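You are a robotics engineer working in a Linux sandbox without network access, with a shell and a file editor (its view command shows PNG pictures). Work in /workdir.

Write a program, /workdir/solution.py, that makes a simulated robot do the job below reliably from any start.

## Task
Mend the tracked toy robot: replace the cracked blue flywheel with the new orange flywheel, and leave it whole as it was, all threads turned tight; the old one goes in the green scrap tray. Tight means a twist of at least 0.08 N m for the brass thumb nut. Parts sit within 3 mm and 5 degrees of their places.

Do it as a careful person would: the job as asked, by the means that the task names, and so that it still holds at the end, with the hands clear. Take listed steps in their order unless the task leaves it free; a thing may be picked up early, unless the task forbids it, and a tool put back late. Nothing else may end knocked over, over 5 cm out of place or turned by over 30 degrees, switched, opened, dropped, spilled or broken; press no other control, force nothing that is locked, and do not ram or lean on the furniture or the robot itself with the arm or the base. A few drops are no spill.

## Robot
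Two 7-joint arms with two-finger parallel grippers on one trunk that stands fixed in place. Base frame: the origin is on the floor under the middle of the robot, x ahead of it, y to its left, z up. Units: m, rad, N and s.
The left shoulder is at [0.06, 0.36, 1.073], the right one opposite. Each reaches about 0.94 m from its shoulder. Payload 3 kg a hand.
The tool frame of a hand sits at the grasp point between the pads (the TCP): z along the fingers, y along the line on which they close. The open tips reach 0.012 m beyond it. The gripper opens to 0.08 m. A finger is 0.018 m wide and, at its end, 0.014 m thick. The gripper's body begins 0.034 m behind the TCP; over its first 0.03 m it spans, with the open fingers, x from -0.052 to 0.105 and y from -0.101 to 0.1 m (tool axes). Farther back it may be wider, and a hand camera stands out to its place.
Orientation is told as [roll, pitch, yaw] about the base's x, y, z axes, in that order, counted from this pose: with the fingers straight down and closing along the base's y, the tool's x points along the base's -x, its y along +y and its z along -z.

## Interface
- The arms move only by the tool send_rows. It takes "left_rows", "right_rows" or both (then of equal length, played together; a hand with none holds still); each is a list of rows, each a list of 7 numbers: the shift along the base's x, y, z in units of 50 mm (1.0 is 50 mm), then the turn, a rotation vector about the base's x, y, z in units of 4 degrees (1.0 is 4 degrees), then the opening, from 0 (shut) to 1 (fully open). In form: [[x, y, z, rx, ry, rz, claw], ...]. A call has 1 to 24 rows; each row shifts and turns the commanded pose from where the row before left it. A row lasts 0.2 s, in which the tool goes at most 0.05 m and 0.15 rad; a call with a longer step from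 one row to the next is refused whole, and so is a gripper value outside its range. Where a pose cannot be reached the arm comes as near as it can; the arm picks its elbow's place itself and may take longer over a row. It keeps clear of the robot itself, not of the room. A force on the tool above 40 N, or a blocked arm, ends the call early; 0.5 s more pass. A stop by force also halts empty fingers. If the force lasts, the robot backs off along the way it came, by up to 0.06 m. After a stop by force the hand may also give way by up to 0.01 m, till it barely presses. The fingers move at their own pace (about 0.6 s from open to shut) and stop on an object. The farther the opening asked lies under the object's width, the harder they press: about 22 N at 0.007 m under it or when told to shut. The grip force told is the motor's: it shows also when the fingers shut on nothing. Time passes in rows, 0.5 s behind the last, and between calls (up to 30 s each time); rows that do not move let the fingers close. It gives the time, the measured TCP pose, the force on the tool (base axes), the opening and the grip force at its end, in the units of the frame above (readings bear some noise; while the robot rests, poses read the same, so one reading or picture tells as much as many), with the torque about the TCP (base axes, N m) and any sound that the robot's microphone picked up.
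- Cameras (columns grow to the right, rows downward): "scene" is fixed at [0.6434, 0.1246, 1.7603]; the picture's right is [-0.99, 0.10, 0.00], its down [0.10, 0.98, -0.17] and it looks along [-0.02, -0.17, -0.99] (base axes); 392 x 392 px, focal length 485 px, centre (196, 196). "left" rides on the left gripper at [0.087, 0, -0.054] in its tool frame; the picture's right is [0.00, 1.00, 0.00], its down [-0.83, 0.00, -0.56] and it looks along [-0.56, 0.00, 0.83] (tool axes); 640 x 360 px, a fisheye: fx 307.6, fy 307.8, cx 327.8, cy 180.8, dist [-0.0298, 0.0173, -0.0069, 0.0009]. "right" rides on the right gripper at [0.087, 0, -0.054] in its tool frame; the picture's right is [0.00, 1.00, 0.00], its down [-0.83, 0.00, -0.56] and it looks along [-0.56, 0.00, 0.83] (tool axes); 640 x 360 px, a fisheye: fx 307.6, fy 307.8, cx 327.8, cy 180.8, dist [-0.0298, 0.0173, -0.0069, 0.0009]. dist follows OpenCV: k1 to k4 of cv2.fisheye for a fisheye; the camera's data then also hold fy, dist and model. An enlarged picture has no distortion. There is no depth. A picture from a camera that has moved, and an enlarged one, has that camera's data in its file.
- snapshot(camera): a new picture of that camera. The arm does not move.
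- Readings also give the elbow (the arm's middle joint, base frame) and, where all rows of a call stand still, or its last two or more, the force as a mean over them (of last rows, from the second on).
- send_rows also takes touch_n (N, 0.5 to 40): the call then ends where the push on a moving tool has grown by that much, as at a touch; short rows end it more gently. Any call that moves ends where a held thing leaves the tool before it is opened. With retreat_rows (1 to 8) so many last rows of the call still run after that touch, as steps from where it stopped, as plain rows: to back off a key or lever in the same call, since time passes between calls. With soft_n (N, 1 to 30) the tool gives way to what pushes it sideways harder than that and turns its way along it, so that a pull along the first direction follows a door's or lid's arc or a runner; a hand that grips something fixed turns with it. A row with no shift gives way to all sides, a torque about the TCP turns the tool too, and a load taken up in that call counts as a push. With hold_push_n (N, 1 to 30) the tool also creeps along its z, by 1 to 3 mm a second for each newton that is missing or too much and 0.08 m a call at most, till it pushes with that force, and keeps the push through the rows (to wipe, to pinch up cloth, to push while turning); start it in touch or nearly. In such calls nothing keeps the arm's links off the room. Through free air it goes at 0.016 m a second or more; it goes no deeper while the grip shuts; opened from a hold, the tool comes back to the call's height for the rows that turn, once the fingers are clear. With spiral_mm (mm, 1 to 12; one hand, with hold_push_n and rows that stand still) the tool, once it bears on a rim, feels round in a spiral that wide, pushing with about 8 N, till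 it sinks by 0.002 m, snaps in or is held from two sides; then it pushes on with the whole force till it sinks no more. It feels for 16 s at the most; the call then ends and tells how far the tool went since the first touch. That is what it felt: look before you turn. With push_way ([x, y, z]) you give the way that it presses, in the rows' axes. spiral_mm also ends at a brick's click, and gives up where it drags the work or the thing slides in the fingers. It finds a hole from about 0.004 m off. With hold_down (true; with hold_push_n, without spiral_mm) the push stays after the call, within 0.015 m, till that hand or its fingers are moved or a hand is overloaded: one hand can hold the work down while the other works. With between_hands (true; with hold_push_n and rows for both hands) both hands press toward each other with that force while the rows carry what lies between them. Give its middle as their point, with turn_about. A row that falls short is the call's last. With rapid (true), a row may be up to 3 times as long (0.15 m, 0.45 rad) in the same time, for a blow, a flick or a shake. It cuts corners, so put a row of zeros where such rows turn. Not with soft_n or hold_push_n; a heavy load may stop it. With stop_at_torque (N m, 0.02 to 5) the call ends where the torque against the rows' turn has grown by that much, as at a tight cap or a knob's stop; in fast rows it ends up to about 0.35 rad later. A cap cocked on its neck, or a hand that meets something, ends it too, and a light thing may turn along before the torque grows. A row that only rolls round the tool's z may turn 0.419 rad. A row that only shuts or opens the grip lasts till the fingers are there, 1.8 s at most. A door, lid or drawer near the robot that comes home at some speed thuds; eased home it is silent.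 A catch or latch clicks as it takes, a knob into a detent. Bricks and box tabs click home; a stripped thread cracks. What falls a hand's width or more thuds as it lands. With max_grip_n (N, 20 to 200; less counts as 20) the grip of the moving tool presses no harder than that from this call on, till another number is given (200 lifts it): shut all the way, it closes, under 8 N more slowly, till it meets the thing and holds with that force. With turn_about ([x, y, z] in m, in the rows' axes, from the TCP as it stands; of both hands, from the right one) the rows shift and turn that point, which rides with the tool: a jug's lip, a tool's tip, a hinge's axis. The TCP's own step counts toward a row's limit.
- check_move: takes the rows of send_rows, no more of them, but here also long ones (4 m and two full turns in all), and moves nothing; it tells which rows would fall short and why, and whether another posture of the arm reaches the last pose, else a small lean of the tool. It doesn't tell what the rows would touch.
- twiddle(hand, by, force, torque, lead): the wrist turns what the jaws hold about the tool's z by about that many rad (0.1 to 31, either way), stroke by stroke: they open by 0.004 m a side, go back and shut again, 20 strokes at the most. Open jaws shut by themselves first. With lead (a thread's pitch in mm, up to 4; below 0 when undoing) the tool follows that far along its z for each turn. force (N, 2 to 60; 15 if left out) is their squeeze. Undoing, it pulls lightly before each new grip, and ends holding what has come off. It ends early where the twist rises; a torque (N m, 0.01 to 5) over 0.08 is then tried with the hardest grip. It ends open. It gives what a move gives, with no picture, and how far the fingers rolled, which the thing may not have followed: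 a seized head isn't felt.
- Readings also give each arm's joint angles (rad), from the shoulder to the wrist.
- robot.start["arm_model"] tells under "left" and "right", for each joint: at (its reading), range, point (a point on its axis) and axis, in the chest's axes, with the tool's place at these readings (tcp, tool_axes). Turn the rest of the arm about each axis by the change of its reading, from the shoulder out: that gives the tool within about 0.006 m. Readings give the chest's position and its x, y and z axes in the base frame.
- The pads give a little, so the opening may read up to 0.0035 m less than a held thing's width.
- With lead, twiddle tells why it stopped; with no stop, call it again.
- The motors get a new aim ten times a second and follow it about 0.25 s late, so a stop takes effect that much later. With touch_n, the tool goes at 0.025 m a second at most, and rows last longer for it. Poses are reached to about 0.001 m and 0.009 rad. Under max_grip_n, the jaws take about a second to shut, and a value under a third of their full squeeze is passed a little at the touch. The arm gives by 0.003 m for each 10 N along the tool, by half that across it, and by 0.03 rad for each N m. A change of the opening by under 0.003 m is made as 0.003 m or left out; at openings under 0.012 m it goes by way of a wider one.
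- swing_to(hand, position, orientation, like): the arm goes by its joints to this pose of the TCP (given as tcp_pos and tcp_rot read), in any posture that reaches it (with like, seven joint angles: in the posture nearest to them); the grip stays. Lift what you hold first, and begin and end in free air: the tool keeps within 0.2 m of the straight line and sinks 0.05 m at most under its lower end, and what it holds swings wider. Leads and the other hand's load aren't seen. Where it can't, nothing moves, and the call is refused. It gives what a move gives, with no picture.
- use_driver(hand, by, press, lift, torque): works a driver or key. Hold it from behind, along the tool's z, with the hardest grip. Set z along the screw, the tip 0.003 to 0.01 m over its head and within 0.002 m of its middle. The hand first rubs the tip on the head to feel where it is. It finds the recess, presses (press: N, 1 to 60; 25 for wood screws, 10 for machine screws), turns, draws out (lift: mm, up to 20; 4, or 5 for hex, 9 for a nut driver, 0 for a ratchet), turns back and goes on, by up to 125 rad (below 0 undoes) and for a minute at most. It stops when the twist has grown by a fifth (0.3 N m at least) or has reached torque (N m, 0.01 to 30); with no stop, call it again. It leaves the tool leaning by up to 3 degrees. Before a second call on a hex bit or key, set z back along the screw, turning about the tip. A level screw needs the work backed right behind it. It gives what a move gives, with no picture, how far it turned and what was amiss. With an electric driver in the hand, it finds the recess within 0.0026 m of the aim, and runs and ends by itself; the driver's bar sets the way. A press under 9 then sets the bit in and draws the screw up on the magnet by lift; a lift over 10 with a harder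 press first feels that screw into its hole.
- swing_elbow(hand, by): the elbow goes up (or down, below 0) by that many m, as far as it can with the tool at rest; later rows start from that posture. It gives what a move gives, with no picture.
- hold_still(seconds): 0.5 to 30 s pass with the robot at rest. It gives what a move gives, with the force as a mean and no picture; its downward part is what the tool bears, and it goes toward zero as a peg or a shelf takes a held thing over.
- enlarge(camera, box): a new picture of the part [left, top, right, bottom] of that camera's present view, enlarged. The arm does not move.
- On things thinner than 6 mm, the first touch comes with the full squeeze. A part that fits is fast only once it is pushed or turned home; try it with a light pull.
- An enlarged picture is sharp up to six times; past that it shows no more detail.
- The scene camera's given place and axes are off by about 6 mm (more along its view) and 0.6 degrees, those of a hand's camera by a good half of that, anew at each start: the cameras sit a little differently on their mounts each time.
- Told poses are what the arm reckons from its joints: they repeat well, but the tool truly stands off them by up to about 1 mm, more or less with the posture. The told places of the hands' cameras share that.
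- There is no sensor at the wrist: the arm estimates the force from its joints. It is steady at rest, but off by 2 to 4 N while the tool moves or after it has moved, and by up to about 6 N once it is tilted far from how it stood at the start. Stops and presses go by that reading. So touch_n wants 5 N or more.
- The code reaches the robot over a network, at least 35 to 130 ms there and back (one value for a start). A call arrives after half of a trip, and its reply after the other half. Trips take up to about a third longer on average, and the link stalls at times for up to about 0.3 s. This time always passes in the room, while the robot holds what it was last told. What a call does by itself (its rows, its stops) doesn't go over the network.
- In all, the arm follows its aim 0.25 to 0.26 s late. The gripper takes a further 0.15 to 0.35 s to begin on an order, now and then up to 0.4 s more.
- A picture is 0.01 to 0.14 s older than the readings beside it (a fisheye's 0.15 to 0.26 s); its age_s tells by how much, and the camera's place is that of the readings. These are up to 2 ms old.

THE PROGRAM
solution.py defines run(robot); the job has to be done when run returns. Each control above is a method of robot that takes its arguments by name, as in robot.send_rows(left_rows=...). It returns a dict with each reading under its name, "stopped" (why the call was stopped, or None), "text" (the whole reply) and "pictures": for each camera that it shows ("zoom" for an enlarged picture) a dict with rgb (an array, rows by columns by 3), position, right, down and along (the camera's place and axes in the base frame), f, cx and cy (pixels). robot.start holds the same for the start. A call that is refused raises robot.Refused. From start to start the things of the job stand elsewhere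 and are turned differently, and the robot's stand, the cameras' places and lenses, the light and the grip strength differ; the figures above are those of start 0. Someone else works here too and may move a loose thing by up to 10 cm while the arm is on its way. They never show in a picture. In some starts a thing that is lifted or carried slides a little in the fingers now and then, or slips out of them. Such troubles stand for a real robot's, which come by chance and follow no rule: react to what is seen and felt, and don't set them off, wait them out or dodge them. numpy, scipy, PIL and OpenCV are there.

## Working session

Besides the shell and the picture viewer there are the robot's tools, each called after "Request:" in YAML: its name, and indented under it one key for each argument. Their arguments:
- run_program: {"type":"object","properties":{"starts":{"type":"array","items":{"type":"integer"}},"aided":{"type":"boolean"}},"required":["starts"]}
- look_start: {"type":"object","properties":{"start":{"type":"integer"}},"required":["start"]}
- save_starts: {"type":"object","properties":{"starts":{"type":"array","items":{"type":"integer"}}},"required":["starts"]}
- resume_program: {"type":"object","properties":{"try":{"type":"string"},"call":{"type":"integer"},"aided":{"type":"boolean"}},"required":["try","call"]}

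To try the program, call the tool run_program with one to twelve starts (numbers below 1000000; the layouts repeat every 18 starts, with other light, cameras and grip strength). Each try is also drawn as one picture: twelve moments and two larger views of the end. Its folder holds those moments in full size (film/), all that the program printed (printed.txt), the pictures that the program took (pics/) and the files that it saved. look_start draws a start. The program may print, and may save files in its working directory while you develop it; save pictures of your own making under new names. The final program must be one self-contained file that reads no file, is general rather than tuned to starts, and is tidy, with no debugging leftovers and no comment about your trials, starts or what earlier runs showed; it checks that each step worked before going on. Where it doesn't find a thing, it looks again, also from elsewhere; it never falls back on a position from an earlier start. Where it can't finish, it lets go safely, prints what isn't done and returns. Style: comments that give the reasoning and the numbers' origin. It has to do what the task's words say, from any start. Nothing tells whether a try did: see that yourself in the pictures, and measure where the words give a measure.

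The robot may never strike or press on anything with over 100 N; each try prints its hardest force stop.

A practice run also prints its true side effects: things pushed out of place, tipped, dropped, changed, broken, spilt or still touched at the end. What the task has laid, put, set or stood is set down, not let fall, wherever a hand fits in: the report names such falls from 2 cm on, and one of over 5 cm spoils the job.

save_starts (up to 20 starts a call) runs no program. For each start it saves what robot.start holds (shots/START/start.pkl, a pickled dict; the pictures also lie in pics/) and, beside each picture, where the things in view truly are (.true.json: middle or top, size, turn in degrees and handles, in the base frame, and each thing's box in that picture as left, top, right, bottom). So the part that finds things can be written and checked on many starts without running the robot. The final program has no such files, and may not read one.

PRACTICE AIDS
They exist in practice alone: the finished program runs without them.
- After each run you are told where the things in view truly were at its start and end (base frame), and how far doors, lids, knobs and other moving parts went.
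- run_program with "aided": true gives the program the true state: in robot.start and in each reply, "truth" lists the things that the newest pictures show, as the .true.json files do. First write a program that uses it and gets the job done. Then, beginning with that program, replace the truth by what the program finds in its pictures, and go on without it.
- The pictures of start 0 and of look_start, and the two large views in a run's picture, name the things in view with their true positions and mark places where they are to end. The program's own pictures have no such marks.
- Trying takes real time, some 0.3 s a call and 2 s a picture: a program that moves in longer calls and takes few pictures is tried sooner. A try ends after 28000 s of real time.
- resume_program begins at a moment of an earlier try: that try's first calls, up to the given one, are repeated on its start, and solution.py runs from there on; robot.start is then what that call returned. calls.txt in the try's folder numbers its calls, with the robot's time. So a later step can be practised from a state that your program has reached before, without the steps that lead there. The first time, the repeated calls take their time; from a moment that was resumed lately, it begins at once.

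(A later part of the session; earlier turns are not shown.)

```bash
cd /workdir; cat src/f_steps.py
```

```text
# ---------------------------------------------------------------------------------------------
# Taking and placing the parts

NUT_GAP = 36 * MM       # the opening at which the hand turns freely round the nut

Place = namedtuple("Place", "top cost yaw", defaults=(0, None))     # yaw: of a wheel's lugs, if it matters
Grip = namedtuple("Grip", "hand held yaw width")


class Handler(Bench):
    """Picks parts up, lays them down and puts them on the stud."""

    def __init__(self, robot):
        super().__init__(robot)
        self.refused = []       # places where a part found no footing
        self.missed = []        # the grips that have been tried in vain since the last good one

    def rating(self, hand, kind, held, top, yaws, gap):
        if apart(top, self.where["toy"].at) > ON_AXIS:
            return rate(hand, held, top, yaws, gap, self.terrain(kind))
        # Upright fingers are clear of the toy all round the stud, so the hand must not lean there.
        if held.axes[2, 2] > -np.cos(0.15):
            return np.full(len(yaws), -np.inf)
        return rate(hand, held, top, yaws, gap, self.terrain(kind, "toy", *self.stack()))

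    def grips(self, kind, part):
        """Each way to take a part in this pose, with a score for each yaw of the hand, counted from the part's."""
        yaws = part.yaw + STEPS
        closing = abs(heading(yaws + TURN / 4) @ part.axes)     # the line on which the pads close, in the part's axes
        widths = {2 * RADIUS[kind]: 0}
        if kind in WHEELS:
            # On the rim, a pad is clear of the lugs from 40 degrees off. The lugs' ends will do, too.
            off_lugs = np.degrees(np.arctan2(closing[:, 1], closing[:, 0]))
            widths = {48 * MM: np.interp(off_lugs, [40, 60], [-0.4, 0], left=-np.inf),
                      58 * MM: np.where(off_lugs < (20 if part.tumbled else 2.5), -0.8, -np.inf)}
        # The pads have to meet a tumbled part's rim squarely, and the hand should be able to lean it level.
        slant = np.arctan2(heading(yaws) @ part.upper_side, part.upper_side[2]) * part.tumbled
        for hand, pitch, width in product(self.hands, LEANS, widths):
            held = grip_on(HEIGHT[kind] - 2.5 * MM, pitch)
            scores = self.rating(hand, kind, held, grip_point(kind, part), yaws, width + 14 * MM)
            scores += widths[width] - 2 * abs(pitch) - 0.5 * (not hand.calibrated)
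            scores -= 4 * abs(pitch - slant - np.clip(pitch - slant, LEANS[0], LEANS[-1]))
            scores -= np.interp(closing[:, 2], [0.05, 0.2], [0, 1], right=np.inf)
            scores -= 0.3 * sum(abs(yaws - grip.yaw) < 0.4 for grip in self.missed if grip.hand is hand)
            if scores.max() > -np.inf:
                yield Grip(hand, held, part.yaw, width), scores

    def placings(self, kind, grip, part_yaw, place):
        """Scores for going from each yaw of the hand (rows) to each yaw at the place (columns), and those yaws."""
        yaws = grip.yaw + STEPS + (0 if place.yaw is None else wrap(place.yaw - part_yaw, TURN / 2))
        turns = STEPS - STEPS[:, None]
        scores = self.rating(grip.hand, kind, grip.held, place.top, yaws, grip.width + 8 * MM) - 0.05 * abs(turns)
        if place.yaw is not None:
            scores[abs(wrap(turns, TURN / 2)) > 0.01] = -np.inf
        return scores - place.cost, yaws

    def choose_grip(self, kind, places):
        """The best grip that suits both the part's present place and one of these, or None."""
        best, choice = -np.inf, None
        for grip, taking in self.grips(kind, self.where[kind]):
            for place in places:
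                scores = taking + self.placings(kind, grip, grip.yaw, place)[0].max(1)
                if scores.max() > best:
                    best, choice = scores.max(), grip._replace(yaw=grip.yaw + STEPS[scores.argmax()])
        return choice

    def choose_place(self, hand, places):
        """The best of these places for the part as it is held now, and the hand's yaw there, or None."""
        grip, best, choice = Grip(hand, hand.held, hand.aim[5], hand.width), -np.inf, None
        # A part that sits askew in the fingers touches down early, with its edge or a fingertip.
        at, angles = levelling(hand.held, HEIGHT[hand.load] * UP, 0)
        corners = np.vstack([*solids(hand.load, hand.held), hand.outline(hand.width + 8 * MM)])
        early = (0.5 * MM - Pose(at, tool_axes(angles)).points(corners)[:, 2].min()) * UP
        for place in (place._replace(top=place.top + early) for place in places):
            scores, yaws = self.placings(hand.load, grip, hand.pose.carry(hand.held).yaw, place)
            scores = scores[len(STEPS) // 2]
            if scores.max() > best:
                best, choice = scores.max(), (place, yaws[scores.argmax()])
        return choice

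    def spots(self, kind):
        """Free places on the table from which the hand that works on the stud can take the part again.
        The table's edge is not known, so they keep to where things stood, or a little beyond if need be."""
        low, high = self.area
        tops = box(np.arange(low[0] - 0.035, high[0] + 0.06, 0.015), np.arange(low[1] - 0.035, high[1] + 0.1, 0.015),
                   [self.table + HEIGHT[kind]])
        terrain, now = self.terrain(kind), self.where[kind].at if kind in self.where else self.carrier().pose.at
        free = [terrain.top(tops, SPAN[kind] + margin * MM) <= self.table + MM for margin in (8, 14, 20, 32, 45)]
        usable = (free[0] & (apart(tops, self.where["tray"].at) > 0.07)
                  & (self.worker.spare_reach(tops, FINGERS_DOWN) > 10 * MM))
        for place in self.refused:
            usable &= apart(tops, place) > 0.03
        cost = (3 * apart(tops, self.where["toy"].at) + 3 * apart(tops, now) - 0.5 * np.sum(free, 0)
                + 10 * apart(tops, np.clip(tops[:, :2], low, high)) + (tops[:, :2] < low - 0.025).any(1))
        order = np.flatnonzero(usable)[cost[usable].argsort()]
        # The best few, a spread of the others, and some at which the other hand can leave the part, too.
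        shared = order[np.min([hand.spare_reach(tops[order], FINGERS_DOWN) for hand in self.hands], 0) > 6 * MM]
        return [Place(tops[i], cost[i]) for i in sorted({*order[:8], *order[8::10][:12], *shared[::2][:6]})]

    def close_on(self, kind, grip):
        """Come down round a part and shut the fingers on it. It is measured from above and again
        between the fingers, since it may be moved at any time."""
        hand, planned = grip.hand, self.where[kind]
        at, angles = levelling(grip.held, grip_point(kind, planned), grip.yaw)
        self.travel(hand, at + HOVER * UP, angles, gap=grip.width + 14 * MM)
        seen = self.inspect(hand, kind)
        turned = wrap(seen.yaw - planned.yaw, TURN / 2) if kind in WHEELS else 0
        if apart(seen.at, planned.at) > 5 * MM or abs(seen.at - planned.at)[2] > 3 * MM \
                or max(abs(turned), planned.relative(seen).tilt) > 0.15:
            raise Retry(f"the {NAME[kind]} lies otherwise than was planned for")
        at, angles = levelling(grip.held, grip_point(kind, seen), grip.yaw + turned)
        if hand.move(at + HOVER / 2 * UP, angles, step=10 * MM, touch_n=TOUCH):
            hand.move(at, step=4 * MM, touch_n=TOUCH)
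        if hand.pose.at[2] - at[2] > 2 * MM:
            raise Retry(f"the fingers met something on their way down to the {NAME[kind]}")
        with suppress(Lost):    # from this low a neighbour may hide it; the opening will tell if it is gone
            if apart(self.inspect(hand, kind).at, seen.at) > 3 * MM:
                raise Retry(f"the {NAME[kind]} was moved")
        hand.move(gap=0)
        if not hand.grips(grip.width):
            hand.move(gap=grip.width + 14 * MM)
            raise Lost(f"the fingers did not shut on the {NAME[kind]}")

    def take(self, kind, places):
        """The hand that holds the part, in a grip that suits one of the places; None if there is no such grip."""
        if self.carrier():
            return self.carrier()
        if kind in self.fallen:
            self.look_closely(kind)
        grip = self.choose_grip(kind, places)
        while grip and not grip.hand.calibrated:
            self.calibrate(grip.hand, kind)
            grip = self.choose_grip(kind, places)
        if grip is None:
            return None
        self.missed.append(grip)
        self.close_on(kind, grip)
        self.missed.clear()
        hand, from_stud = grip.hand, self.on_stud(kind)
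        held = hand.pose.relative(self.where[kind])
        if from_stud and kind == "nut":
            self.try_lifting_nut(hand)
        way_up = self.where["toy"].at[2] + HEIGHT[kind] - self.where[kind].at[2] if from_stud else 0
        hand.hold(kind, held, grip.width)
        del self.where[kind]
        if not hand.rise(way_up + 8 * MM, step=4 * MM):
            raise Retry(f"the {NAME[kind]} could not be lifted")
        self.inspect_load(hand)
        return hand

    def try_lifting_nut(self, hand):
        """If the thread still holds, the toy comes up with the nut: lift only 4 mm and look."""
        wheel = self.stack()[-1]
        before = self.where[wheel]
        hand.rise(4 * MM, step=2 * MM)
        after = self.see(hand, wheel, before, 5 * MM, 6 * MM, by_colour=False) if wheel != "nut" else before
        if after is None or after.at[2] - before.at[2] > 2 * MM:
            hand.rise(-4 * MM, step=2 * MM)
            hand.move(gap=NUT_GAP)
            raise Retry("the nut is not free of the thread yet")

    def inspect_load(self, hand):
        """Measure how the part sits in the fingers: it may have slid. Returns its pose in the room."""
        kind, guess = hand.load, hand.pose.carry(hand.held)
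        view = hand.close(guess.at, SPAN[kind] + 10 * MM)
        for swing in (0, 0.3, -0.3):    # it can only swing about the line on which the fingers close
            swung = Pose(guess.at, rotation(swing * hand.pose.axes[:, 1]) @ guess.axes)
            pose = self.measure(view, kind, swung, 8 * MM, 8 * MM, lean=0.15)
            if pose and hand.grips(hand.width):
                hand.held = hand.pose.relative(pose)
                return pose
        hand.move()     # for a fresh reading of the opening
        raise Retry(f"the {NAME[kind]} is not seen between the fingers")

    def lower_onto(self, hand, top):
        """Lower the load until it bears on something. True if that is at the height expected."""
        level = levelling(hand.held, top, hand.aim[5])[0][2]
        if hand.aim[2] < level + 5 * MM or hand.rise(level + 4 * MM - hand.aim[2], step=4 * MM, touch_n=TOUCH):
            hand.rise(level - 8 * MM - hand.aim[2], step=1.5 * MM, touch_n=TOUCH)
        if not hand.grips(hand.width):
            raise Lost(f"the {NAME[hand.load]} slipped out of the fingers")
        return abs(hand.pose.at[2] - level) < 4 * MM

    def release(self, hand):
        self.where[hand.load] = hand.pose.carry(hand.held)
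        hand.load = None
        hand.move(gap=hand.width + 8 * MM)
        hand.rise(HOVER, step=12 * MM)

    def lay(self, hand, places, in_tray=False):
        kind, choice = hand.load, self.choose_place(hand, places)
        if choice is None:
            raise Retry(f"there is no room to lay the {NAME[kind]} down")
        top, yaw = choice[0].top, choice[1]
        self.travel(hand, *levelling(hand.held, top + (TRAY_RIM + 8 * MM if in_tray else 12 * MM) * UP, yaw))
        if in_tray:
            tray = self.inspect(hand, "tray")
            if apart(tray.at, top) > 4 * MM:
                raise Retry("the tray stands otherwise than was planned for")
        now = self.inspect_load(hand)
        hand.move(*levelling(hand.held, np.array([*top[:2], now.at[2]]), yaw))
        if not self.lower_onto(hand, top):
            self.refused.append(top)
            hand.rise(20 * MM)
            raise Lost(f"the {NAME[kind]} found no footing where it was to be laid")
        self.release(hand)
        self.inspect(hand, kind)

    def turn_over(self, giver):
        """Pass an upside-down nut to the other hand, which then holds it the right way up. The two face
        each other with their fingers crosswise, high enough for their bodies to clear what is on the table."""
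        taker = next(hand for hand in self.hands if hand is not giver)
        middle = np.array([min(np.mean(self.area, 0)[0], 0.65), 0, self.table + 0.24])
        giving, taking = ([-hand.side * TURN / 4, hand.side * TURN / 8, 0] for hand in (giver, taker))
        x, _, z = giver.held.axes[:, 2]
        giving = tool_axes(giving) @ rotation([0, -np.arctan(x / z), 0])    # less the lean that it took the nut with
        self.travel(giver, middle + [0, 0.04 * giver.side, 0], [0, 0, 0])
        arrived = giver.move(middle, Rotation.from_matrix(giving @ FINGERS_DOWN).as_euler("xyz"), step=15 * MM)
        grip, along = grip_on(HEIGHT["nut"] - 4 * MM), tool_axes(taking)[:, 2]
        # The taker reaches out first and turns sideways then, so that its elbow passes over the shoulder.
        if arrived and taker.move(middle - 0.2 * along) and taker.move(middle - 0.1 * along, taking, NUT_GAP + 6 * MM):
            with suppress(Retry):
                nut = self.inspect_load(giver)
                at = nut.at - tool_axes(taking) @ grip.at
                if taker.move(at - 25 * MM * along) and taker.move(at, step=5 * MM):
                    taker.move(gap=0)
        if taker.grips(giver.width):
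            taker.hold("nut", taker.pose.relative(nut), giver.width)
            giver.load = None
        full, empty = (taker, giver) if taker.load else (giver, taker)
        empty.move(gap=NUT_GAP + 6 * MM)
        empty.move(empty.aim[:3] - 0.08 * empty.pose.axes[:, 2], step=15 * MM)
        self.park(empty)
        full.move(angles=[0, 0, 0])
        full.unwind()
        if not full.calibrated:     # then the other camera has told better where the nut is
            held, seen = full.held, self.inspect_load(full)
            full.shift(full.pose.carry(held).at - seen.at)
            full.held = held

    def drags(self, kind):
        """The shifts by which a part can slide without meeting anything, each with its merit."""
        part, terrain = self.where[kind], self.terrain(kind)
        middle, foot = part.points(-HEIGHT[kind] / 2 * UP), lowest(kind, part)
        for way in heading(np.arange(16) * TURN / 16):
            # Drawn toward its high side, a tilted nut rocks back onto its collar.
            rights = kind == "nut" and part.tilt < 1 and way @ part.axes[:, 2] < -0.5
            for shift in (way * length for length in (18 * MM, 30 * MM, 45 * MM)):
                free = [terrain.top(middle + shift, RADIUS[kind] + margin * MM) < foot + 8 * MM
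                        for margin in (-3, 5, 13, 21, 29)]
                if not free[0]:
                    break
                after = upright(part.at + shift) if rights else part.shifted(shift)
                yield shift, 3 * any(self.grips(kind, after)) + 0.3 * sum(free) + rights
< truncated lines 257-359 >
...THREAD * (kind == "nut") * UP)
                self.release(hand)
                self.inspect(hand, kind)
                return
            hand.rise(12 * MM, step=4 * MM)
        self.set_aside(kind)
        raise Retry(f"the {NAME[kind]} would not go on the stud")


# ---------------------------------------------------------------------------------------------
# The job

TOOTH = TURN / 24       # of the nut's knurl
FIRM_PUSH = 15          # N; under it the toy stands a twist of over 0.15 N m before it slides round


class Job(Handler):
    def __init__(self, robot):
        super().__init__(robot)
        self.tight_height = None    # of the nut over the wheel, as it was found
        self.press = 8 * MM         # how much lower the hand has to aim for the firm push
        self.scrapped = self.tight = self.checked = False

    def over_nut(self):
        """Bring the hand over the nut. Returns the range of yaws in which it is free to turn there."""
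        hand, top = self.worker, self.seat("nut")
        low, high = hand.yaw_range(top)
        yaws = np.arange(low + 0.2, high - 0.2, 0.05)
        at, angles = levelling(grip_on(HEIGHT["nut"]), top, yaws)
        room = self.terrain("toy", *self.stack()).room(hand.outline(NUT_GAP), at, tool_axes(angles))
        room *= hand.spare_reach(at, tool_axes(angles)) > 2 * MM
        for least, width in ((3, 1.2), (2, 1), (1, 3 * TOOTH)):
            runs, count = label(room >= least)
            arc = max((yaws[runs == k + 1] for k in range(count)), key=len, default=yaws[:1])
            if arc[-1] - arc[0] >= width:
                self.travel(hand, self.where["nut"].at + HOVER * UP, [0, 0, arc.mean()], gap=NUT_GAP)
                return arc[0], arc[-1]
        self.extend_map(hand, "nut")
        raise Retry("the hand has no room to turn the nut")

    def nut_rise(self):
        """How far the nut stands above its tight place, to about 0.3 mm, from one picture of it and the wheel."""
        view = self.worker.close(self.where["nut"].at - 8 * MM * UP, 40 * MM)
        stack = self.stack()
        nut = self.measure(view, "nut", self.where["nut"], 12 * MM, 8 * MM)
        if nut:
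            self.note("nut", nut)
        wheel = nut and self.measure(view, stack[-1], self.where[stack[-1]], 5 * MM, 5 * MM)
        if not wheel or stack != self.stack():
            raise Lost("the nut is not on the wheel as it was")
        self.where[stack[-1]] = wheel
        if self.tight_height is None:
            self.tight_height = nut.at[2] - wheel.at[2]
        return nut.at[2] - wheel.at[2] - self.tight_height

    def inspect_toy(self):
        """Measure the nut, the wheel and the toy's heading. Returns the nut's rise."""
        rise = self.nut_rise()
        if not self.inspect_heading(self.worker):
            self.worker.rise(HOVER, step=15 * MM)
            if not self.inspect_heading(self.worker):
                raise Lost("the toy's heading cannot be made out")
        return rise

    def stroke(self, start, turn, press):
        """Grip the nut with the hand at the yaw `start` and turn it (above 0 undoes it). The toy stands
        loose, so the hand also pushes it on the table, by aiming `press` lower. Returns that push."""
        hand, nut = self.worker, self.where["nut"]
        at = nut.at + (TIP - HEIGHT["nut"] + 3.5 * MM) * UP     # the fingertips stay 3.5 mm over the wheel
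        back = hand.changed(at, [0, 0, start])
        if not hand.follow([hand.changed(at), back, [*back[:6], 0]], 8 * MM) or not hand.grips(2 * RADIUS["nut"]):
            hand.move(gap=NUT_GAP)
            raise Lost("the fingers did not shut on the nut")
        pressed = at - press * UP
        turned = hand.follow([hand.changed(pressed), hand.changed(pressed, [0, 0, start + turn])])
        push = hand.read("force")[2]
        # Ease off before opening, or the fingertips would spring onto the wheel.
        eased = [*hand.aim[:2], hand.pose.at[2]]
        hand.follow([hand.changed(eased), hand.changed(eased, gap=NUT_GAP)])
        if not turned:
            raise Lost("the hand was stopped while it turned the nut")
        seat = self.seat("nut")[2]
        height = np.clip(nut.at[2] + LEAD * turn / TURN, seat, seat + THREAD)
        self.where["nut"] = upright([*nut.at[:2], height], nut.yaw)
        return push

    def spin(self, arc, turns):
        """Run the loose nut along its thread, in strokes as long as there is room for."""
        count = int(np.ceil(abs(turns) * TURN / (arc[1] - arc[0])))
        turn = turns * TURN / count
        for _ in range(count):
            self.stroke(np.mean(arc) - turn / 2, turn, self.press / 2)

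    def firm_strokes(self, arc, way):
        """Work the nut at the stiff end of its thread (`way` 1 undoes it), in strokes so short that the toy
        cannot swing far. The arm's torque reading is too rough for a twist of 0.08 N m, so the camera judges:
        a nut that follows a stroke of 1.5 teeth ends half a tooth off. Yields, for each stroke,
        whether the nut moved on the stud, and how far it dragged the toy along."""
        for count in range(26):
            toy, nut = self.where["toy"].yaw, self.where["nut"].yaw
            # Each grip begins two whole teeth back from where the last one ended, so it sits square at once.
            push = self.stroke(np.mean(arc) - way * (count % 4) * TOOTH / 2, way * 1.5 * TOOTH, self.press)
            # The arm is twice as soft when stretched out as it is near the trunk.
            self.press = np.clip(self.press * np.clip(FIRM_PUSH / max(push, 1), 0.85, 1.15), 6 * MM, 11.5 * MM)
            self.inspect_toy()
            dragged = wrap(self.where["toy"].yaw - toy)
            yield abs(wrap(self.where["nut"].yaw - nut - dragged, TOOTH)) > TOOTH / 5, way * dragged

    def loosen(self, arc):
        """The thread is stiff over its last 35 degrees: three strokes in a row get the nut past that."""
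        free = swing = 0
        for moved, dragged in self.firm_strokes(arc, 1):
            free, swing = (free + 1 if moved and dragged < 0.05 else 0), swing + dragged
            if free == 3:
                return
            if swing > 1:
                break
        raise Retry("the nut does not come loose")

    def remove_nut(self):
        arc = self.over_nut()
        rise = self.inspect_toy()
        if rise < 0.5 * MM:
            self.loosen(arc)
        elif rise > THREAD - LEAD:
            # A nut that has fallen back on the stud jams on the end of the thread until it is run on a little.
            self.spin(arc, -1)
            rise = self.nut_rise()
        while rise < THREAD - 2 * LEAD:
            before = rise
            self.spin(arc, 2.25)
            rise = self.nut_rise()
            if rise - before < LEAD:
                raise Retry("the nut does not come up")
        # Half a turn more than the rest of the thread allows for the error of the measured rise.
        self.spin(arc, max(THREAD - rise, 0) / LEAD + 0.5)
        self.worker.rise(HOVER, step=15 * MM)
        self.set_aside("nut")

    def scrap_old(self):
        place = [Place(self.where["tray"].at + (TRAY_FLOOR + HEIGHT["old"]) * UP)]
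        hand = self.take("old", place)
        if hand and self.choose_place(hand, place):
            self.lay(hand, place, in_tray=True)
        elif not self.in_tray("old"):
            self.set_aside("old")
        self.scrapped = self.in_tray("old")

    def tighten(self):
        """Spin the nut down until it is nearly home, since the toy would swing round with a long
        stroke that went too far. Then go on firmly until the nut turns no more: until it drags the
        toy along, or slips in the pads at their full squeeze. Either takes over 0.12 N m."""
        arc = self.over_nut()
        # Counting the turns is more exact than the pictures in between, which only show that the nut follows.
        turns = (min(self.nut_rise(), THREAD) - 0.45 * MM) / LEAD
        spells = int(np.ceil((turns - 0.7) / 2))
        for _ in range(spells):
            self.spin(arc, -turns / spells)
            if self.nut_rise() > THREAD - 0.75 * MM:
                self.worker.rise(HOVER, step=15 * MM)
                self.set_aside("nut")
                raise Retry("the thread did not take")
        self.inspect_toy()
        strokes = []
        for stroke in self.firm_strokes(arc, -1):
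            strokes.append(stroke)
            moved, dragged = np.transpose(strokes)
            if len(strokes) >= 2 and dragged[-3:].sum() > 0.12 or len(strokes) >= 4 and not moved[-4:].any():
                self.check_tight()
                return
        raise Retry("the nut does not get tight")

    def check_tight(self):
        self.worker.move(self.where["nut"].at + HOVER * UP, step=15 * MM)
        self.tight, self.checked = self.inspect_toy() < 0.5 * MM, False

    def toy_error(self):
        return wrap(self.toy_yaw - self.where["toy"].yaw)

    def straighten_toy(self):
        """Turn the toy back by its tight nut. With no push on it, it slides at a fifth of the nut's twist."""
        arc = self.over_nut()
        self.inspect_toy()
        longest = arc[1] - arc[0] - TOOTH
        turn = np.clip(self.toy_error(), -longest, longest)
        start = np.mean(arc) - turn / 2
        self.stroke(start + wrap(self.where["nut"].yaw - start, TOOTH), turn, -1 * MM)
        self.where["toy"] = upright(self.where["toy"].at, self.where["toy"].yaw + turn)
        self.check_tight()

    def lug_error(self):
        return wrap(self.where["toy"].yaw + self.lugs - self.where["new"].yaw, TURN / 2)

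    def align_wheel(self):
        """The wheel spins freely on its hub: rest the fingertips on it, with about 5 N, and turn its
        lugs to where the old wheel's stood."""
        hand, arc = self.worker, self.over_nut()
        self.inspect_toy()
        turn = np.clip(self.lug_error(), arc[0] - arc[1], arc[1] - arc[0])
        touching, start = self.where["new"].at + TIP * UP, np.mean(arc) - turn / 2
        hand.move(touching + 20 * MM * UP, [0, 0, start])
        if hand.move(touching - 3 * MM * UP, step=4 * MM):
            hand.move(angles=[0, 0, start + turn])
        self.check_tight()

    def last_look(self):
        """With the hands clear, see that everything is still where it belongs."""
        self.look_again()
        self.checked = self.stack() == ["nut", "new"] and self.in_tray("old")

    def next_step(self):
        """What has to be done next, as (its name, the step), judged by where the things are now."""
        if not (self.worker and self.worker.calibrated):
            return "find the things", self.survey
        if self.unsure:
            return "find the things again", self.look_again
        for kind in ("nut", "new"):
            if kind in self.where and (self.where[kind].tumbled or self.in_tray(kind)):
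                return f"lay the {NAME[kind]} ready again", partial(self.set_aside, kind)
        if not self.on_stud("new"):
            if self.on_stud("nut"):
                return "take off the nut", self.remove_nut
            if not self.on_table("nut"):
                return "lay the nut aside", partial(self.set_aside, "nut")
        if not (self.scrapped and self.in_tray("old")):
            return "lay the old wheel in the tray", self.scrap_old
        if not self.on_stud("new"):
            return "put on the new wheel", partial(self.mount, "new", self.lugs)
        if not self.on_stud("nut"):
            self.tight = False
            return "put the nut back on", partial(self.mount, "nut")
        if not self.tight:
            return "tighten the nut", self.tighten
        # Half of what the task allows: 30 degrees for a thing, 5 for a part.
        if abs(self.toy_error()) > np.radians(15):
            return "turn the toy back", self.straighten_toy
        if abs(self.lug_error()) > np.radians(2.5):
            return "set the wheel's lugs straight", self.align_wheel
        return (None, None) if self.checked else ("check the finished toy", self.last_look)

    def back_off(self):
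        """After a step has failed: open fingers that have lost their load, and lift empty ones clear."""
        for hand in self.hands:
            if hand.load and not hand.grips(hand.width):
                print(f"The {NAME[hand.load]} has slipped out of the fingers.")
                self.fallen.add(hand.load)
                self.release(hand)
                self.robot.hold_still(seconds=1)    # let the part come to rest
                self.unsure = True
            elif not hand.load and hand.aim[2] < self.table + 0.11:
                hand.rise(HOVER, step=12 * MM)

    def look_again(self):
        """A loaded hand is in the way of a full search, so at the second doubt it lays its load down."""
        hand = self.carrier()
        if hand:
            hand.doubts += 1
            if hand.doubts == 2:
                self.set_aside(hand.load)
        toy = self.where["toy"]
        self.find_all()
        # The work hardly shifts the toy. If someone else has moved it, that is not to be undone.
        if apart(self.where["toy"].at, toy.at) > 20 * MM:
            self.toy_yaw += self.where["toy"].yaw - toy.yaw

    def mend(self):
        """Take one step after another. Returns the name of the step that had to be given up, or None."""
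        tries = Counter()
        while True:
            name, step = self.next_step()
            if step is None:
                return None
            tries[name] += 1
            if tries[name] > 12:
                return name
            try:
                self.unsure = False
                step()
            except (Retry, self.robot.Refused) as reason:
                print(f"Trying to {name}: {reason}.")
                self.unsure = isinstance(reason, Lost)
                self.back_off()

    def let_go(self):
        """Set down whatever is still held, at worst right where it is, and take the hands away."""
        if self.carrier():
            with suppress(Retry, self.robot.Refused):
                self.set_aside(self.carrier().load)
        for hand in self.hands:
            with suppress(Retry, self.robot.Refused):
                if hand.load:
                    hand.move([*hand.aim[:2], self.table + TIP], step=3 * MM, touch_n=TOUCH)
                    self.release(hand)
                self.park(hand)

    def undone(self):
        done = {"the old wheel laid in the tray": self.scrapped, "the new wheel put on": self.on_stud("new"),
                "the nut tightened on it": self.tight, "the finished toy checked": self.checked}
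        return [goal for goal in done if not done[goal]]


def run(robot):
    job = Job(robot)
    failed_step = job.mend()
    job.let_go()
    if failed_step:
        print(f"Could not {failed_step}. Not done: {', '.join(job.undone())}.")
    else:
        print("The toy robot is mended.")
```

```bash
cd /workdir; sed -n 250,370p src/f_steps.py
```

```text
            for shift in (way * length for length in (18 * MM, 30 * MM, 45 * MM)):
                free = [terrain.top(middle + shift, RADIUS[kind] + margin * MM) < foot + 8 * MM
                        for margin in (-3, 5, 13, 21, 29)]
                if not free[0]:
                    break
                after = upright(part.at + shift) if rights else part.shifted(shift)
                yield shift, 3 * any(self.grips(kind, after)) + 0.3 * sum(free) + rights

    def touches(self, top, terrain):
        """Each way to rest the shut fingertips on a point, with a score for each yaw. Their edge
        is enough where their middle cannot get, and a leaning hand has only its lowest edge."""
        for hand, pitch, y in product(self.hands, LEANS, (0, -11 * MM, 11 * MM)):
            for x in [-PAD * np.sign(pitch)] if pitch else (0, -8 * MM, 8 * MM):
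                touch = Pose([x, y, TIP], tool_axes([0, pitch, 0]).T)
                cost = abs(pitch) + 120 * np.hypot(x, y) + 0.5 * (not hand.calibrated)
                yield hand, touch, rate(hand, touch, top, STEPS, 0, terrain) - cost

    def draw_clear(self, kind):
        """Where the fingers do not fit round a part, rest their shut tips on it and draw it into the open."""
        terrain, corners = self.terrain(kind), np.vstack(solids(kind, self.where[kind]))
        top = corners[corners[:, 2] > corners[:, 2].max() - 2 * MM].mean(0)
        touches = sorted(self.touches(top, terrain), key=lambda way: way[2].max())[-12:]
        best, choice = -np.inf, None
        for (hand, touch, scores), (shift, merit) in product(touches, self.drags(kind)):
            scores = merit + scores + sum(rate(hand, touch, top + k * shift, STEPS, 0, terrain) for k in (0.5, 1)) / 4
            if scores.max() > best:
                best, choice = scores.max(), (hand, shift, *levelling(touch, top, STEPS[scores.argmax()]))
        if choice:
            hand, shift, at, angles = choice
            self.travel(hand, at + 15 * MM * UP, angles, gap=0)
            if not hand.rise(-22 * MM, step=1.5 * MM, touch_n=TOUCH):
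                hand.rise(-2.5 * MM)    # about 8 N, by the arm's give
                hand.move(hand.aim[:3] + shift - 1.5 * MM * UP, step=4 * MM)
            self.fallen.add(kind)

    def make_room(self, kind):
        """There is no grip for the part. If more views do not show one, change how the things lie."""
        self.extend_map(min(self.hands, key=lambda hand: apart(hand.shoulder, self.where[kind].at)), kind)
        if self.choose_grip(kind, self.spots(kind)):
            return
        if self.in_tray(kind):
            if kind != "old" and self.in_tray("old"):
                self.set_aside("old")
        elif lowest(kind, self.where[kind]) < self.table + 3 * MM:      # anything loose under it would slide along
            self.draw_clear(kind)

    def set_aside(self, kind):
        """Lay a part level on a free place on the table."""
        spots = self.spots(kind)
        hand = self.take(kind, spots)
        if hand is None:
            self.make_room(kind)
            raise Lost(f"there was no way to take the {NAME[kind]} where it lay")
        if kind == "nut" and hand.pose.carry(hand.held).inverted:
            self.turn_over(hand)
        self.lay(self.carrier(), spots)

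    def inspect_stud(self, hand):
        """Measure the stud's tip, past the load. A wheel on the stud gives its distance more exactly."""
        toy, stack = self.where["toy"], self.stack()
        view = hand.close(toy.at - 12 * MM * UP, 32 * MM)
        if view:
            view.block(np.vstack(solids(hand.load, hand.pose.carry(hand.held))))
            wheel = stack and self.measure(view, stack[0], self.where[stack[0]], 10 * MM, 6 * MM)
            if wheel:
                self.note(stack[0], wheel)
                axis = Pose(wheel.at - WHEEL_TOP * UP, share=wheel.share)
                tip = refine(view, STUD.covered([(0, 24, -21, -11)]), axis,
                             [1 * MM, 1 * MM, 0.05 * MM, 0.002, 0.002, 0.001], (1, 0.6, 0.3, 0.2))
                if tip.share <= FOUND:      # glare hides it, but the wheel's bore has only 0.3 mm of play
                    tip = axis
            else:
                tip = fit(view, STUD, upright(toy.at), 10 * MM, 4 * MM, lean=0.01)
            if tip.share > FOUND and abs(tip.at[2] - toy.at[2]) < 4 * MM:
                self.where["toy"] = upright([*tip.at[:2], toy.at[2]], toy.yaw)
                return tip.at
        raise Lost("the stud is not where it was")

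    def inspect_heading(self, hand):
        toy = self.where["toy"]
        seen = self.measure(hand.wide(), "toy", toy, 3 * MM, 0)
        if seen:
            self.where["toy"] = upright(toy.at, seen.yaw)
        return seen is not None

    def mount(self, kind, lugs=None):
        """Put a part on the stud; `lugs` is a wheel's yaw on the toy. If no grip suits both ends of
        the way, the part is first laid where a better one can be had."""
        def seat():
            return [Place(self.seat(kind), 0, None if lugs is None else self.where["toy"].yaw + lugs)]

        hand = self.take(kind, seat())
        # The bore forgives about 1 mm. After a miss, measure anew and try a little to each side.
        for aside in 0.8 * MM * np.array([[0, 0, 0], [0, 0, 0], [1, 0, 0], [-1, 0, 0], [0, 1, 0], [0, -1, 0]]):
            choice = hand and self.choose_place(hand, seat())
            if not choice:
                self.set_aside(kind)
                return
            # From this high the camera sees the stud past the part.
            view_point = self.where["toy"].at + (36 * MM if kind == "nut" else 55 * MM) * UP
            self.travel(hand, *levelling(hand.held, view_point, choice[1]))
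            tip = self.inspect_stud(hand)
            part, yaw = self.inspect_load(hand), hand.aim[5]
            if lugs is not None:
                self.inspect_heading(hand)
                yaw += np.clip(wrap(seat()[0].yaw - part.yaw, TURN / 2), -0.2, 0.2)
            hand.settle(*levelling(hand.held, tip + aside + (HEIGHT[kind] + 3 * MM) * UP, yaw))
            hand.rise(-7.5 * MM, step=2 * MM)
            if self.inspect_load(hand).at[2] < tip[2] + HEIGHT[kind] - 2.5 * MM:
                self.lower_onto(hand, self.seat(kind) + THREAD * (kind == "nut") * UP)
                self.release(hand)
                self.inspect(hand, kind)
                return
            hand.rise(12 * MM, step=4 * MM)
        self.set_aside(kind)
        raise Retry(f"the {NAME[kind]} would not go on the stud")


# ---------------------------------------------------------------------------------------------
# The job
```

```bash
cd /workdir; cat src/e_job.py
```

```text
# ---------------------------------------------------------------------------------------------
# Finding and following the things

WHEELS = ("old", "new")
FOUND = 0.5         # a right fit is borne out along 0.6 or more of its edges, a wrong one along under 0.4
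HOVER = 45 * MM     # from this far above its grip the hand's camera has a part in plain view
ON_AXIS = 5 * MM    # only a part with the stud in its bore can rest this near to the stud's axis


def correct_camera(sightings, level):
    """The camera's correction and the part's place that make all sightings of a level part agree,
    and the worst misfit in units of the expected error. `level` is the part's height, if known."""
    def misfits(unknown):
        shift, turn, place = unknown[:3], rotation(unknown[3:6]), unknown[6:]
        rows = []
        for view, pose in sightings:
            told = View(view.picture, np.zeros(6))
            point, axis = view.axes @ (pose.at - view.eye), view.axes @ pose.axes[:, 2]
            far = np.linalg.norm(point)
            rows += [(told.eye + (shift + turn @ point) @ told.axes - place) / (0.005 * far),
                     (turn @ axis @ told.axes)[:2] / (0.03 * far)]
        # A hand's camera sits about 4 mm and 0.006 rad off its told place.
        rows += [shift / (4 * MM), unknown[3:6] / 0.006, [0 if level is None else (place[2] - level) / (0.2 * MM)]]
        return np.concatenate(rows)

    result = least_squares(misfits, np.r_[np.zeros(6), sightings[-1][1].at], x_scale=MM)
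    return result.x[:6], result.x[6:], abs(result.fun[:-7]).max()


class Bench:
    """Knows where the things are, and moves the hands among them."""

    def __init__(self, robot):
        self.robot = robot
        self.scene = Camera(robot, "scene")
        self.hands = [Hand(robot, "left"), Hand(robot, "right")]
        self.table = 0.8        # a table's usual height: only the middle of the first search
        self.where = {}         # the pose of each thing that is not in a hand
        self.fallen = set()     # the parts that may no longer lie level
        self.unsure = False     # whether they have to be looked for again
        self.clutter = None
        self.worker = None      # the hand that reaches the stud best
        self.rounds = 0         # of looking at a part from all sides
        self.area = None        # the corners of the part of the table on which the things stood
        self.toy_yaw = None     # as the toy was found
        self.lugs = None        # the old wheel's yaw on the toy

    def seat(self, kind):
        return self.where["toy"].at + (NUT_TOP if kind == "nut" else WHEEL_TOP) * UP

    def on_stud(self, kind):
        """A nut counts as on once the stud is in its bore, whether or not the thread has taken."""
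        if kind not in self.where or "toy" not in self.where or self.where[kind].tilt > 0.3:
            return False
        off = self.where[kind].at - self.seat(kind)
        return np.linalg.norm(off[:2]) < ON_AXIS and -5 * MM < off[2] < 2.5 * MM + THREAD * (kind == "nut")

    def stack(self):
        return [kind for kind in RADIUS if self.on_stud(kind)]

    def on_table(self, kind):
        return kind in self.where and self.where[kind].at[2] < self.table + HEIGHT[kind] + 8 * MM \
            and not self.in_tray(kind)

    def over_tray(self, point):
        return abs(self.where["tray"].relative(Pose(point)).at[:2]).max() < 42 * MM

    def over_toy(self, point):
        x, y, _ = self.where["toy"].relative(Pose(point)).at / MM
        return -54 < x < 63 and abs(y) < 35

    def in_tray(self, kind):
        return kind in self.where and self.over_tray(self.where[kind].at) \
            and self.where[kind].at[2] < self.table + TRAY_RIM

    def carrier(self):
        return next((hand for hand in self.hands if hand.load), None)

    def observer(self, kind):
        return min(self.hands, key=lambda hand: (not hand.calibrated, apart(hand.shoulder, self.where[kind].at)))

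    def terrain(self, *omit):
        things = tuple((kind, pose) for kind, pose in self.where.items() if kind not in omit)
        return terrain_of(self.clutter, np.count_nonzero(self.clutter.solid), things, self.table)

    def clear_heights(self, hand, aims):
        """For each aim, the lowest height at which the hand and its load pass 16 mm from everything."""
        if self.clutter is None:
            return aims[:, 2]
        outline = hand.outline(aims[-1, 6])
        if hand.load:
            outline = np.vstack([outline, *solids(hand.load, hand.held), hand.held.points(-HEIGHT[hand.load] * UP)])
        return aims[:, 2] + self.terrain().shortfall(outline, aims[:, :3], tool_axes(aims[:, 3:6]), 16 * MM)

    def travel(self, hand, at, angles, gap=None, viewpoint=False):
        """Go to a pose in a straight line, rising only as far as the things on the way demand, so
        that a load is never higher than it has to be. A mere viewpoint need not be met exactly."""
        for other in self.hands:
            if other is not hand:
                self.park(other)
        goal, step = hand.changed(at, angles, gap), (15 if hand.load else 40) * MM
        legs = int(max(np.linalg.norm(goal[:3] - hand.aim[:3]) / step, abs(goal - hand.aim)[3:6].sum() / 0.135)) + 1
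        line = np.linspace(hand.changed(gap=gap), goal, 5 * legs + 1)
        needed = maximum_filter1d(self.clear_heights(hand, line), 11)[::5]
        path = line[::5]
        path[:, 2] = np.maximum(path[:, 2], needed)
        # No dipping between two high stretches.
        path[:, 2] = np.minimum(np.maximum.accumulate(path[:, 2]), np.maximum.accumulate(path[::-1, 2])[::-1])
        if viewpoint:
            goal[2] = max(goal[2], self.clear_heights(hand, goal[None])[0])
        path = np.vstack([path, goal, goal])
        for aim in path:
            aim[:3] = hand.within_reach(aim[:3], aim[3:6])
        if not hand.follow(path, step) and (hand.reply["stopped"] or not viewpoint):
            raise Lost(f"the {hand.name} hand was stopped on its way")
        # After an early stop the robot's aim and the one kept here can differ by a little.
        hand.aim[:3] += 0.4 * (hand.pose.at - hand.aim[:3])

    def park(self, hand):
        if not hand.load and not hand.parked:
            above = hand.within_reach(np.array([*hand.aim[:2], max(hand.aim[2], self.table + 0.2)]), hand.aim[3:6])
            if not hand.follow([hand.changed(above), hand.changed(hand.home, [0, 0, 0])]):
                raise Lost(f"the {hand.name} hand was stopped on its way back")
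            hand.unwind()
            hand.parked = True

    def model(self, kind):
        """The thing's model, less the edges that are hidden by what sits on the stud."""
        if kind == "toy":
            return MODEL[kind].covered([(0, 25, -21, -11), (24, 6, -21, -11), (-24, 6, -21, -11), (0, 12.5, -11, 9)])
        if kind in WHEELS and self.on_stud(kind):
            return WHEEL.covered([(0, 7, 0, 6), (0, 12.3, 5, 20)] if self.on_stud("nut") else [(0, 3, 0, 11)])
        return MODEL[kind]

    def measure(self, view, kind, guess, reach, depth, lean=0.05):
        """The thing's pose in this picture, or None if it is not near the guess."""
        if view is None:
            return None
        if kind in RADIUS:
            pose = fit(view, self.model(kind), guess, reach, depth, lean=lean)
        else:
            pose = fit_flat(view.green() if kind == "tray" else view, self.model(kind), guess, reach, 0.6)
        return pose if pose.share > FOUND else None

    def see(self, camera, kind, guess, reach=12 * MM, depth=12 * MM, by_colour=True):
        """Take an enlarged picture and measure the thing in it."""
        view = camera.close(guess.at, SPAN[kind] + reach + 4 * MM)
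        if view is None:
            return None
        if camera is self.carrier():
            view.block(np.vstack(solids(camera.load, camera.pose.carry(camera.held))))
        pose = self.measure(view, kind, guess, reach, depth)
        # A part that has fallen may lie any way up, and the nut's outline is much the same upside down.
        if kind in self.fallen and not (pose and pose.share > 0.88):
            middle = (pose or guess).points(-HEIGHT[kind] / 2 * UP)
            other = fit_tumbled(view, kind, middle, reach, min(depth, 40 * MM))
            # Either face of a wheel that stands on its rim can pass for its top: keep to the same one.
            if kind in WHEELS and guess.relative(other).tilt > 2.8:
                other = Pose(other.points(-HEIGHT[kind] * UP), other.axes * [1, -1, -1], other.share)
            # From as far off as the scene camera, a slight tilt is hard to tell from none.
            margin = 0.15 if camera is self.scene and other.tilt < 0.4 else 0.02
            if other.share > (pose.share + margin if pose else FOUND + 0.05):
                pose = other
        return None if pose and by_colour and kind in RADIUS and not colour_fits(view, kind, pose) else pose

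    def search(self, camera, wide, kind):
        """Look closely at the likeliest places in a wide picture."""
        if kind in RADIUS:
            # A part may lie on the table or on the toy; at first the table's height is open, too.
            level, lift, depth = 35 * MM, 0, (0.06 if self.clutter else 0.12)
        else:
            level, lift, depth = 27 * MM, (STUD_TIP if kind == "toy" else 0) - 27 * MM, 0
        for guess in candidates(wide, kind, self.table + level, 4):
            # In a wide picture the toy's two red ends are much alike.
            for turn in (0, TURN / 2) if kind == "toy" else (0,):
                pose = self.see(camera, kind, upright(guess.at + lift * UP, guess.yaw + turn), depth=depth)
                if pose:
                    return pose
        return None

    def lookouts(self, kind):
        """Bring the hands' cameras to one view after another: from two sides over the place where
        the thing was last, then over the table in front of each arm."""
        places = [(hand, np.array([0.62, 0.15 * hand.side, 0])) for hand in self.hands]
        if kind in self.where:
            places.insert(0, (self.observer(kind), self.where[kind].at))
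        for hand, place in places:
            for yaw in np.linspace(*hand.yaw_range(place), 7)[1::2]:
                at = np.array([*place[:2], self.table + 0.24]) - 0.05 * heading(yaw)
                self.travel(hand, at, [0, 0, yaw], viewpoint=True)
                yield hand

    def looks_for(self, kind, wide):
        """One look after another: where it was, all over the scene picture, on the stud, then with the hands."""
        if kind in self.where:
            yield self.see(self.scene, kind, self.where[kind])
        yield self.search(self.scene, wide, kind)
        if kind in RADIUS and "toy" in self.where:
            yield self.see(self.scene, kind, upright(self.seat(kind)))
        # A loaded hand looks only from where it is. What it does not find, its own arm may well hide.
        for hand in [self.carrier()] if self.carrier() else self.lookouts(kind):
            yield self.search(hand, hand.wide(), kind)
        if self.carrier():
            yield self.where[kind]

    def find(self, kind, wide):
        pose = next(filter(None, self.looks_for(kind, wide)), None)
        for hand in self.hands:
            self.park(hand)
        if pose is None:
            self.fallen.update({kind} & RADIUS.keys())
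            raise Lost(f"the {NAME[kind]} is nowhere to be seen")
        return pose

    def at_rest(self, kind, pose, view):
        """The scene camera tells distances only roughly: put a part at the height of what it lies on."""
        seat = self.seat(kind)[2]
        at = view.at_height(pose.at, np.clip(pose.at[2], seat, seat + THREAD * (kind == "nut")))
        if pose.tumbled or apart(at, self.where["toy"].at) > ON_AXIS or pose.at[2] < at[2] - 22 * MM:
            middle = pose.points(-HEIGHT[kind] / 2 * UP)
            floors = (TRACK_TOP, STUD_TIP) if self.over_toy(middle) else [TRAY_FLOOR * self.over_tray(middle)] * 2
            foot = lowest(kind, pose) - self.table
            at = view.at_height(pose.at, pose.at[2] - foot + np.clip(foot, *floors))
        # If it is much higher than that, it lies on something else.
        return Pose(at, pose.axes) if pose.at[2] < at[2] + 22 * MM else pose

    def find_all(self):
        for hand in self.hands:
            self.park(hand)
        wide = self.scene.wide()
        for kind in ("toy", "tray", *RADIUS):
            if not any(hand.load == kind for hand in self.hands):
                pose = self.find(kind, wide)
                self.where[kind] = self.at_rest(kind, pose, wide) if kind in RADIUS else pose
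        return wide

    def note(self, kind, pose):
        """Keep a part's new pose. If it is on the stud, the toy and the other parts there have moved with it."""
        if self.on_stud(kind):
            shift = (pose.at - self.where[kind].at) * [1, 1, 0]
            for other in ("toy", *self.stack()):
                self.where[other] = self.where[other].shifted(shift)
        self.where[kind] = pose.shifted(max(0, self.table - lowest(kind, pose)) * UP) if kind in RADIUS else pose

    def inspect(self, hand, kind):
        """Measure a thing from where the hand is now. Its place tells well enough which wheel it is."""
        pose = self.see(hand, kind, self.where[kind], depth=(25 if kind in self.fallen else 12) * MM, by_colour=False)
        if pose is None:
            raise Lost(f"the {NAME[kind]} is not where it was")
        self.note(kind, pose)
        if not pose.tumbled:
            self.fallen.discard(kind)
        return pose

    def orbit(self, hand, kind, high):
        """Bring the hand's camera to four sides of a part, each round to others than the round before."""
        self.rounds += high
        yaws = np.linspace(*hand.yaw_range(self.where[kind].at) + [0.3, -0.3], 4) + (0, 0, 0.3, -0.3)[self.rounds % 4]
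        for yaw in yaws if high else yaws[::-1]:
            at = self.where[kind].at + (0.22 * UP - 0.08 * heading(yaw) if high else 0.065 * UP)
            self.travel(hand, at, [0, 0, yaw], gap=0.08, viewpoint=True)
            yield self.where[kind]

    def look_closely(self, kind):
        """The scene camera tells a fallen part's height and tilt too roughly to plan a grip by."""
        hand = self.observer(kind)
        for _ in self.orbit(hand, kind, False):
            with suppress(Lost):
                self.inspect(hand, kind)
                break

    def circle(self, hand, kind, sightings, high, level):
        """Look at a part from four sides and correct the camera by it. From high up, also return
        wide pictures for the map."""
        pictures = []
        for part in self.orbit(hand, kind, high):
            if high:
                pictures.append(hand.wide())
            doubt = 12 * MM if sightings else 25 * MM
            view = hand.close(part.at, SPAN[kind] + doubt)
            pose = self.measure(view, kind, part, doubt, doubt)
            if pose:
                sightings.append((view, pose))
                fix, place, misfit = correct_camera(sightings, level)
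                if misfit > 6:
                    raise Lost(f"the {NAME[kind]} moved while it was being measured")
                hand.fix = fix
                self.note(kind, upright(place, pose.yaw))
        if len(sightings) < (2 if high else 5):
            raise Lost(f"the {NAME[kind]} could not be seen from enough sides")
        return [View(view.picture, hand.fix, view.blocked) for view in pictures]

    def calibrate(self, hand, kind):
        """Correct a hand's camera on a level part at rest, and fill in the map round that part."""
        if self.where[kind].tumbled:
            kind = min(RADIUS, key=lambda kind: (self.where[kind].tumbled, apart(hand.shoulder, self.where[kind].at)))
        if self.on_stud(kind):
            kind = self.stack()[-1]
        level = self.seat(kind)[2] if self.on_stud(kind) else self.table + HEIGHT[kind] if self.on_table(kind) else None
        sightings = []
        for view in self.circle(hand, kind, sightings, True, level):
            self.clutter.carve(view, self.where, self.table)
        self.circle(hand, kind, sightings, False, level)
        hand.calibrated = True

    def extend_map(self, hand, kind):
        """Where there seems to be no room, more views may show that the map is only too cautious."""
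        if not hand.calibrated:
            self.calibrate(hand, kind)
        for _ in self.orbit(hand, kind, True):
            self.clutter.carve(hand.wide(), self.where, self.table)

    def survey(self):
        """Find the things, map the table round the toy, and calibrate the hand that will work on it."""
        self.clutter, self.where, sightings = None, {}, []
        for hand in self.hands:
            self.park(hand)
        wheel = self.where["old"] = self.find("old", self.scene.wide())
        self.table = wheel.at[2] - WHEEL_TOP - STUD_TIP
        hand = self.worker = max(self.hands, key=lambda hand: hand.spare_reach(wheel.at, FINGERS_DOWN))
        pictures = self.circle(hand, "old", sightings, True, None)
        self.park(hand)
        wheel = self.where["old"]
        self.table = wheel.at[2] - WHEEL_TOP - STUD_TIP
        seen = self.see(self.scene, "old", wheel, 25 * MM, 30 * MM)
        if seen:
            self.scene.shift(wheel.at - seen.at)
        self.where["nut"] = upright(wheel.at + HEIGHT["nut"] * UP)
        pictures.append(self.find_all())
        if self.stack() != ["nut", "old"]:
            raise Lost("the old wheel and the nut are not seen on the toy")
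        # Looking straight down, the scene camera tells these angles best.
        self.toy_yaw = self.where["toy"].yaw
        self.lugs = self.where["old"].yaw - self.toy_yaw
        self.clutter = Clutter(wheel.at)
        for view in pictures:
            self.clutter.carve(view, self.where, self.table)
        places = [self.where[kind].at[:2] for kind in ("toy", "tray", "new")]
        self.area = np.min(places, 0), np.max(places, 0)
        self.circle(hand, "old", sightings, False, None)

        # Pictures leave the height open by a few mm, so feel for the top of the nut.
        nut, held = self.where["nut"].at * [1, 1, 0] + (self.where["old"].at[2] + HEIGHT["nut"]) * UP, grip_on(0)
        yaw = STEPS[rate(hand, held, nut, STEPS, 12 * MM, self.terrain("toy", *self.stack())).argmax()]
        self.travel(hand, nut + (TIP + 15 * MM) * UP, [0, 0, yaw], gap=12 * MM)
        touched = not hand.rise(-30 * MM, step=1.5 * MM, touch_n=TOUCH)
        level = hand.pose.at[2] - TIP - HEIGHT["nut"]
        hand.rise(HOVER)
        hand.fix, place, misfit = correct_camera(sightings, level)
        if not touched or misfit > 6 or abs(hand.fix[:3]).max() > 15 * MM:
            raise Lost("the nut was not felt where it was seen")
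        error = (level - WHEEL_TOP - STUD_TIP - self.table) * UP
        self.table += error[2]
        self.scene.shift(error)
        self.where = {kind: pose.shifted(error) for kind, pose in self.where.items()}
        self.where["toy"] = upright(place - WHEEL_TOP * UP, self.where["toy"].yaw)
        for kind in ("old", "nut"):
            self.where[kind] = upright(self.seat(kind), self.where[kind].yaw)
        hand.calibrated = True
```

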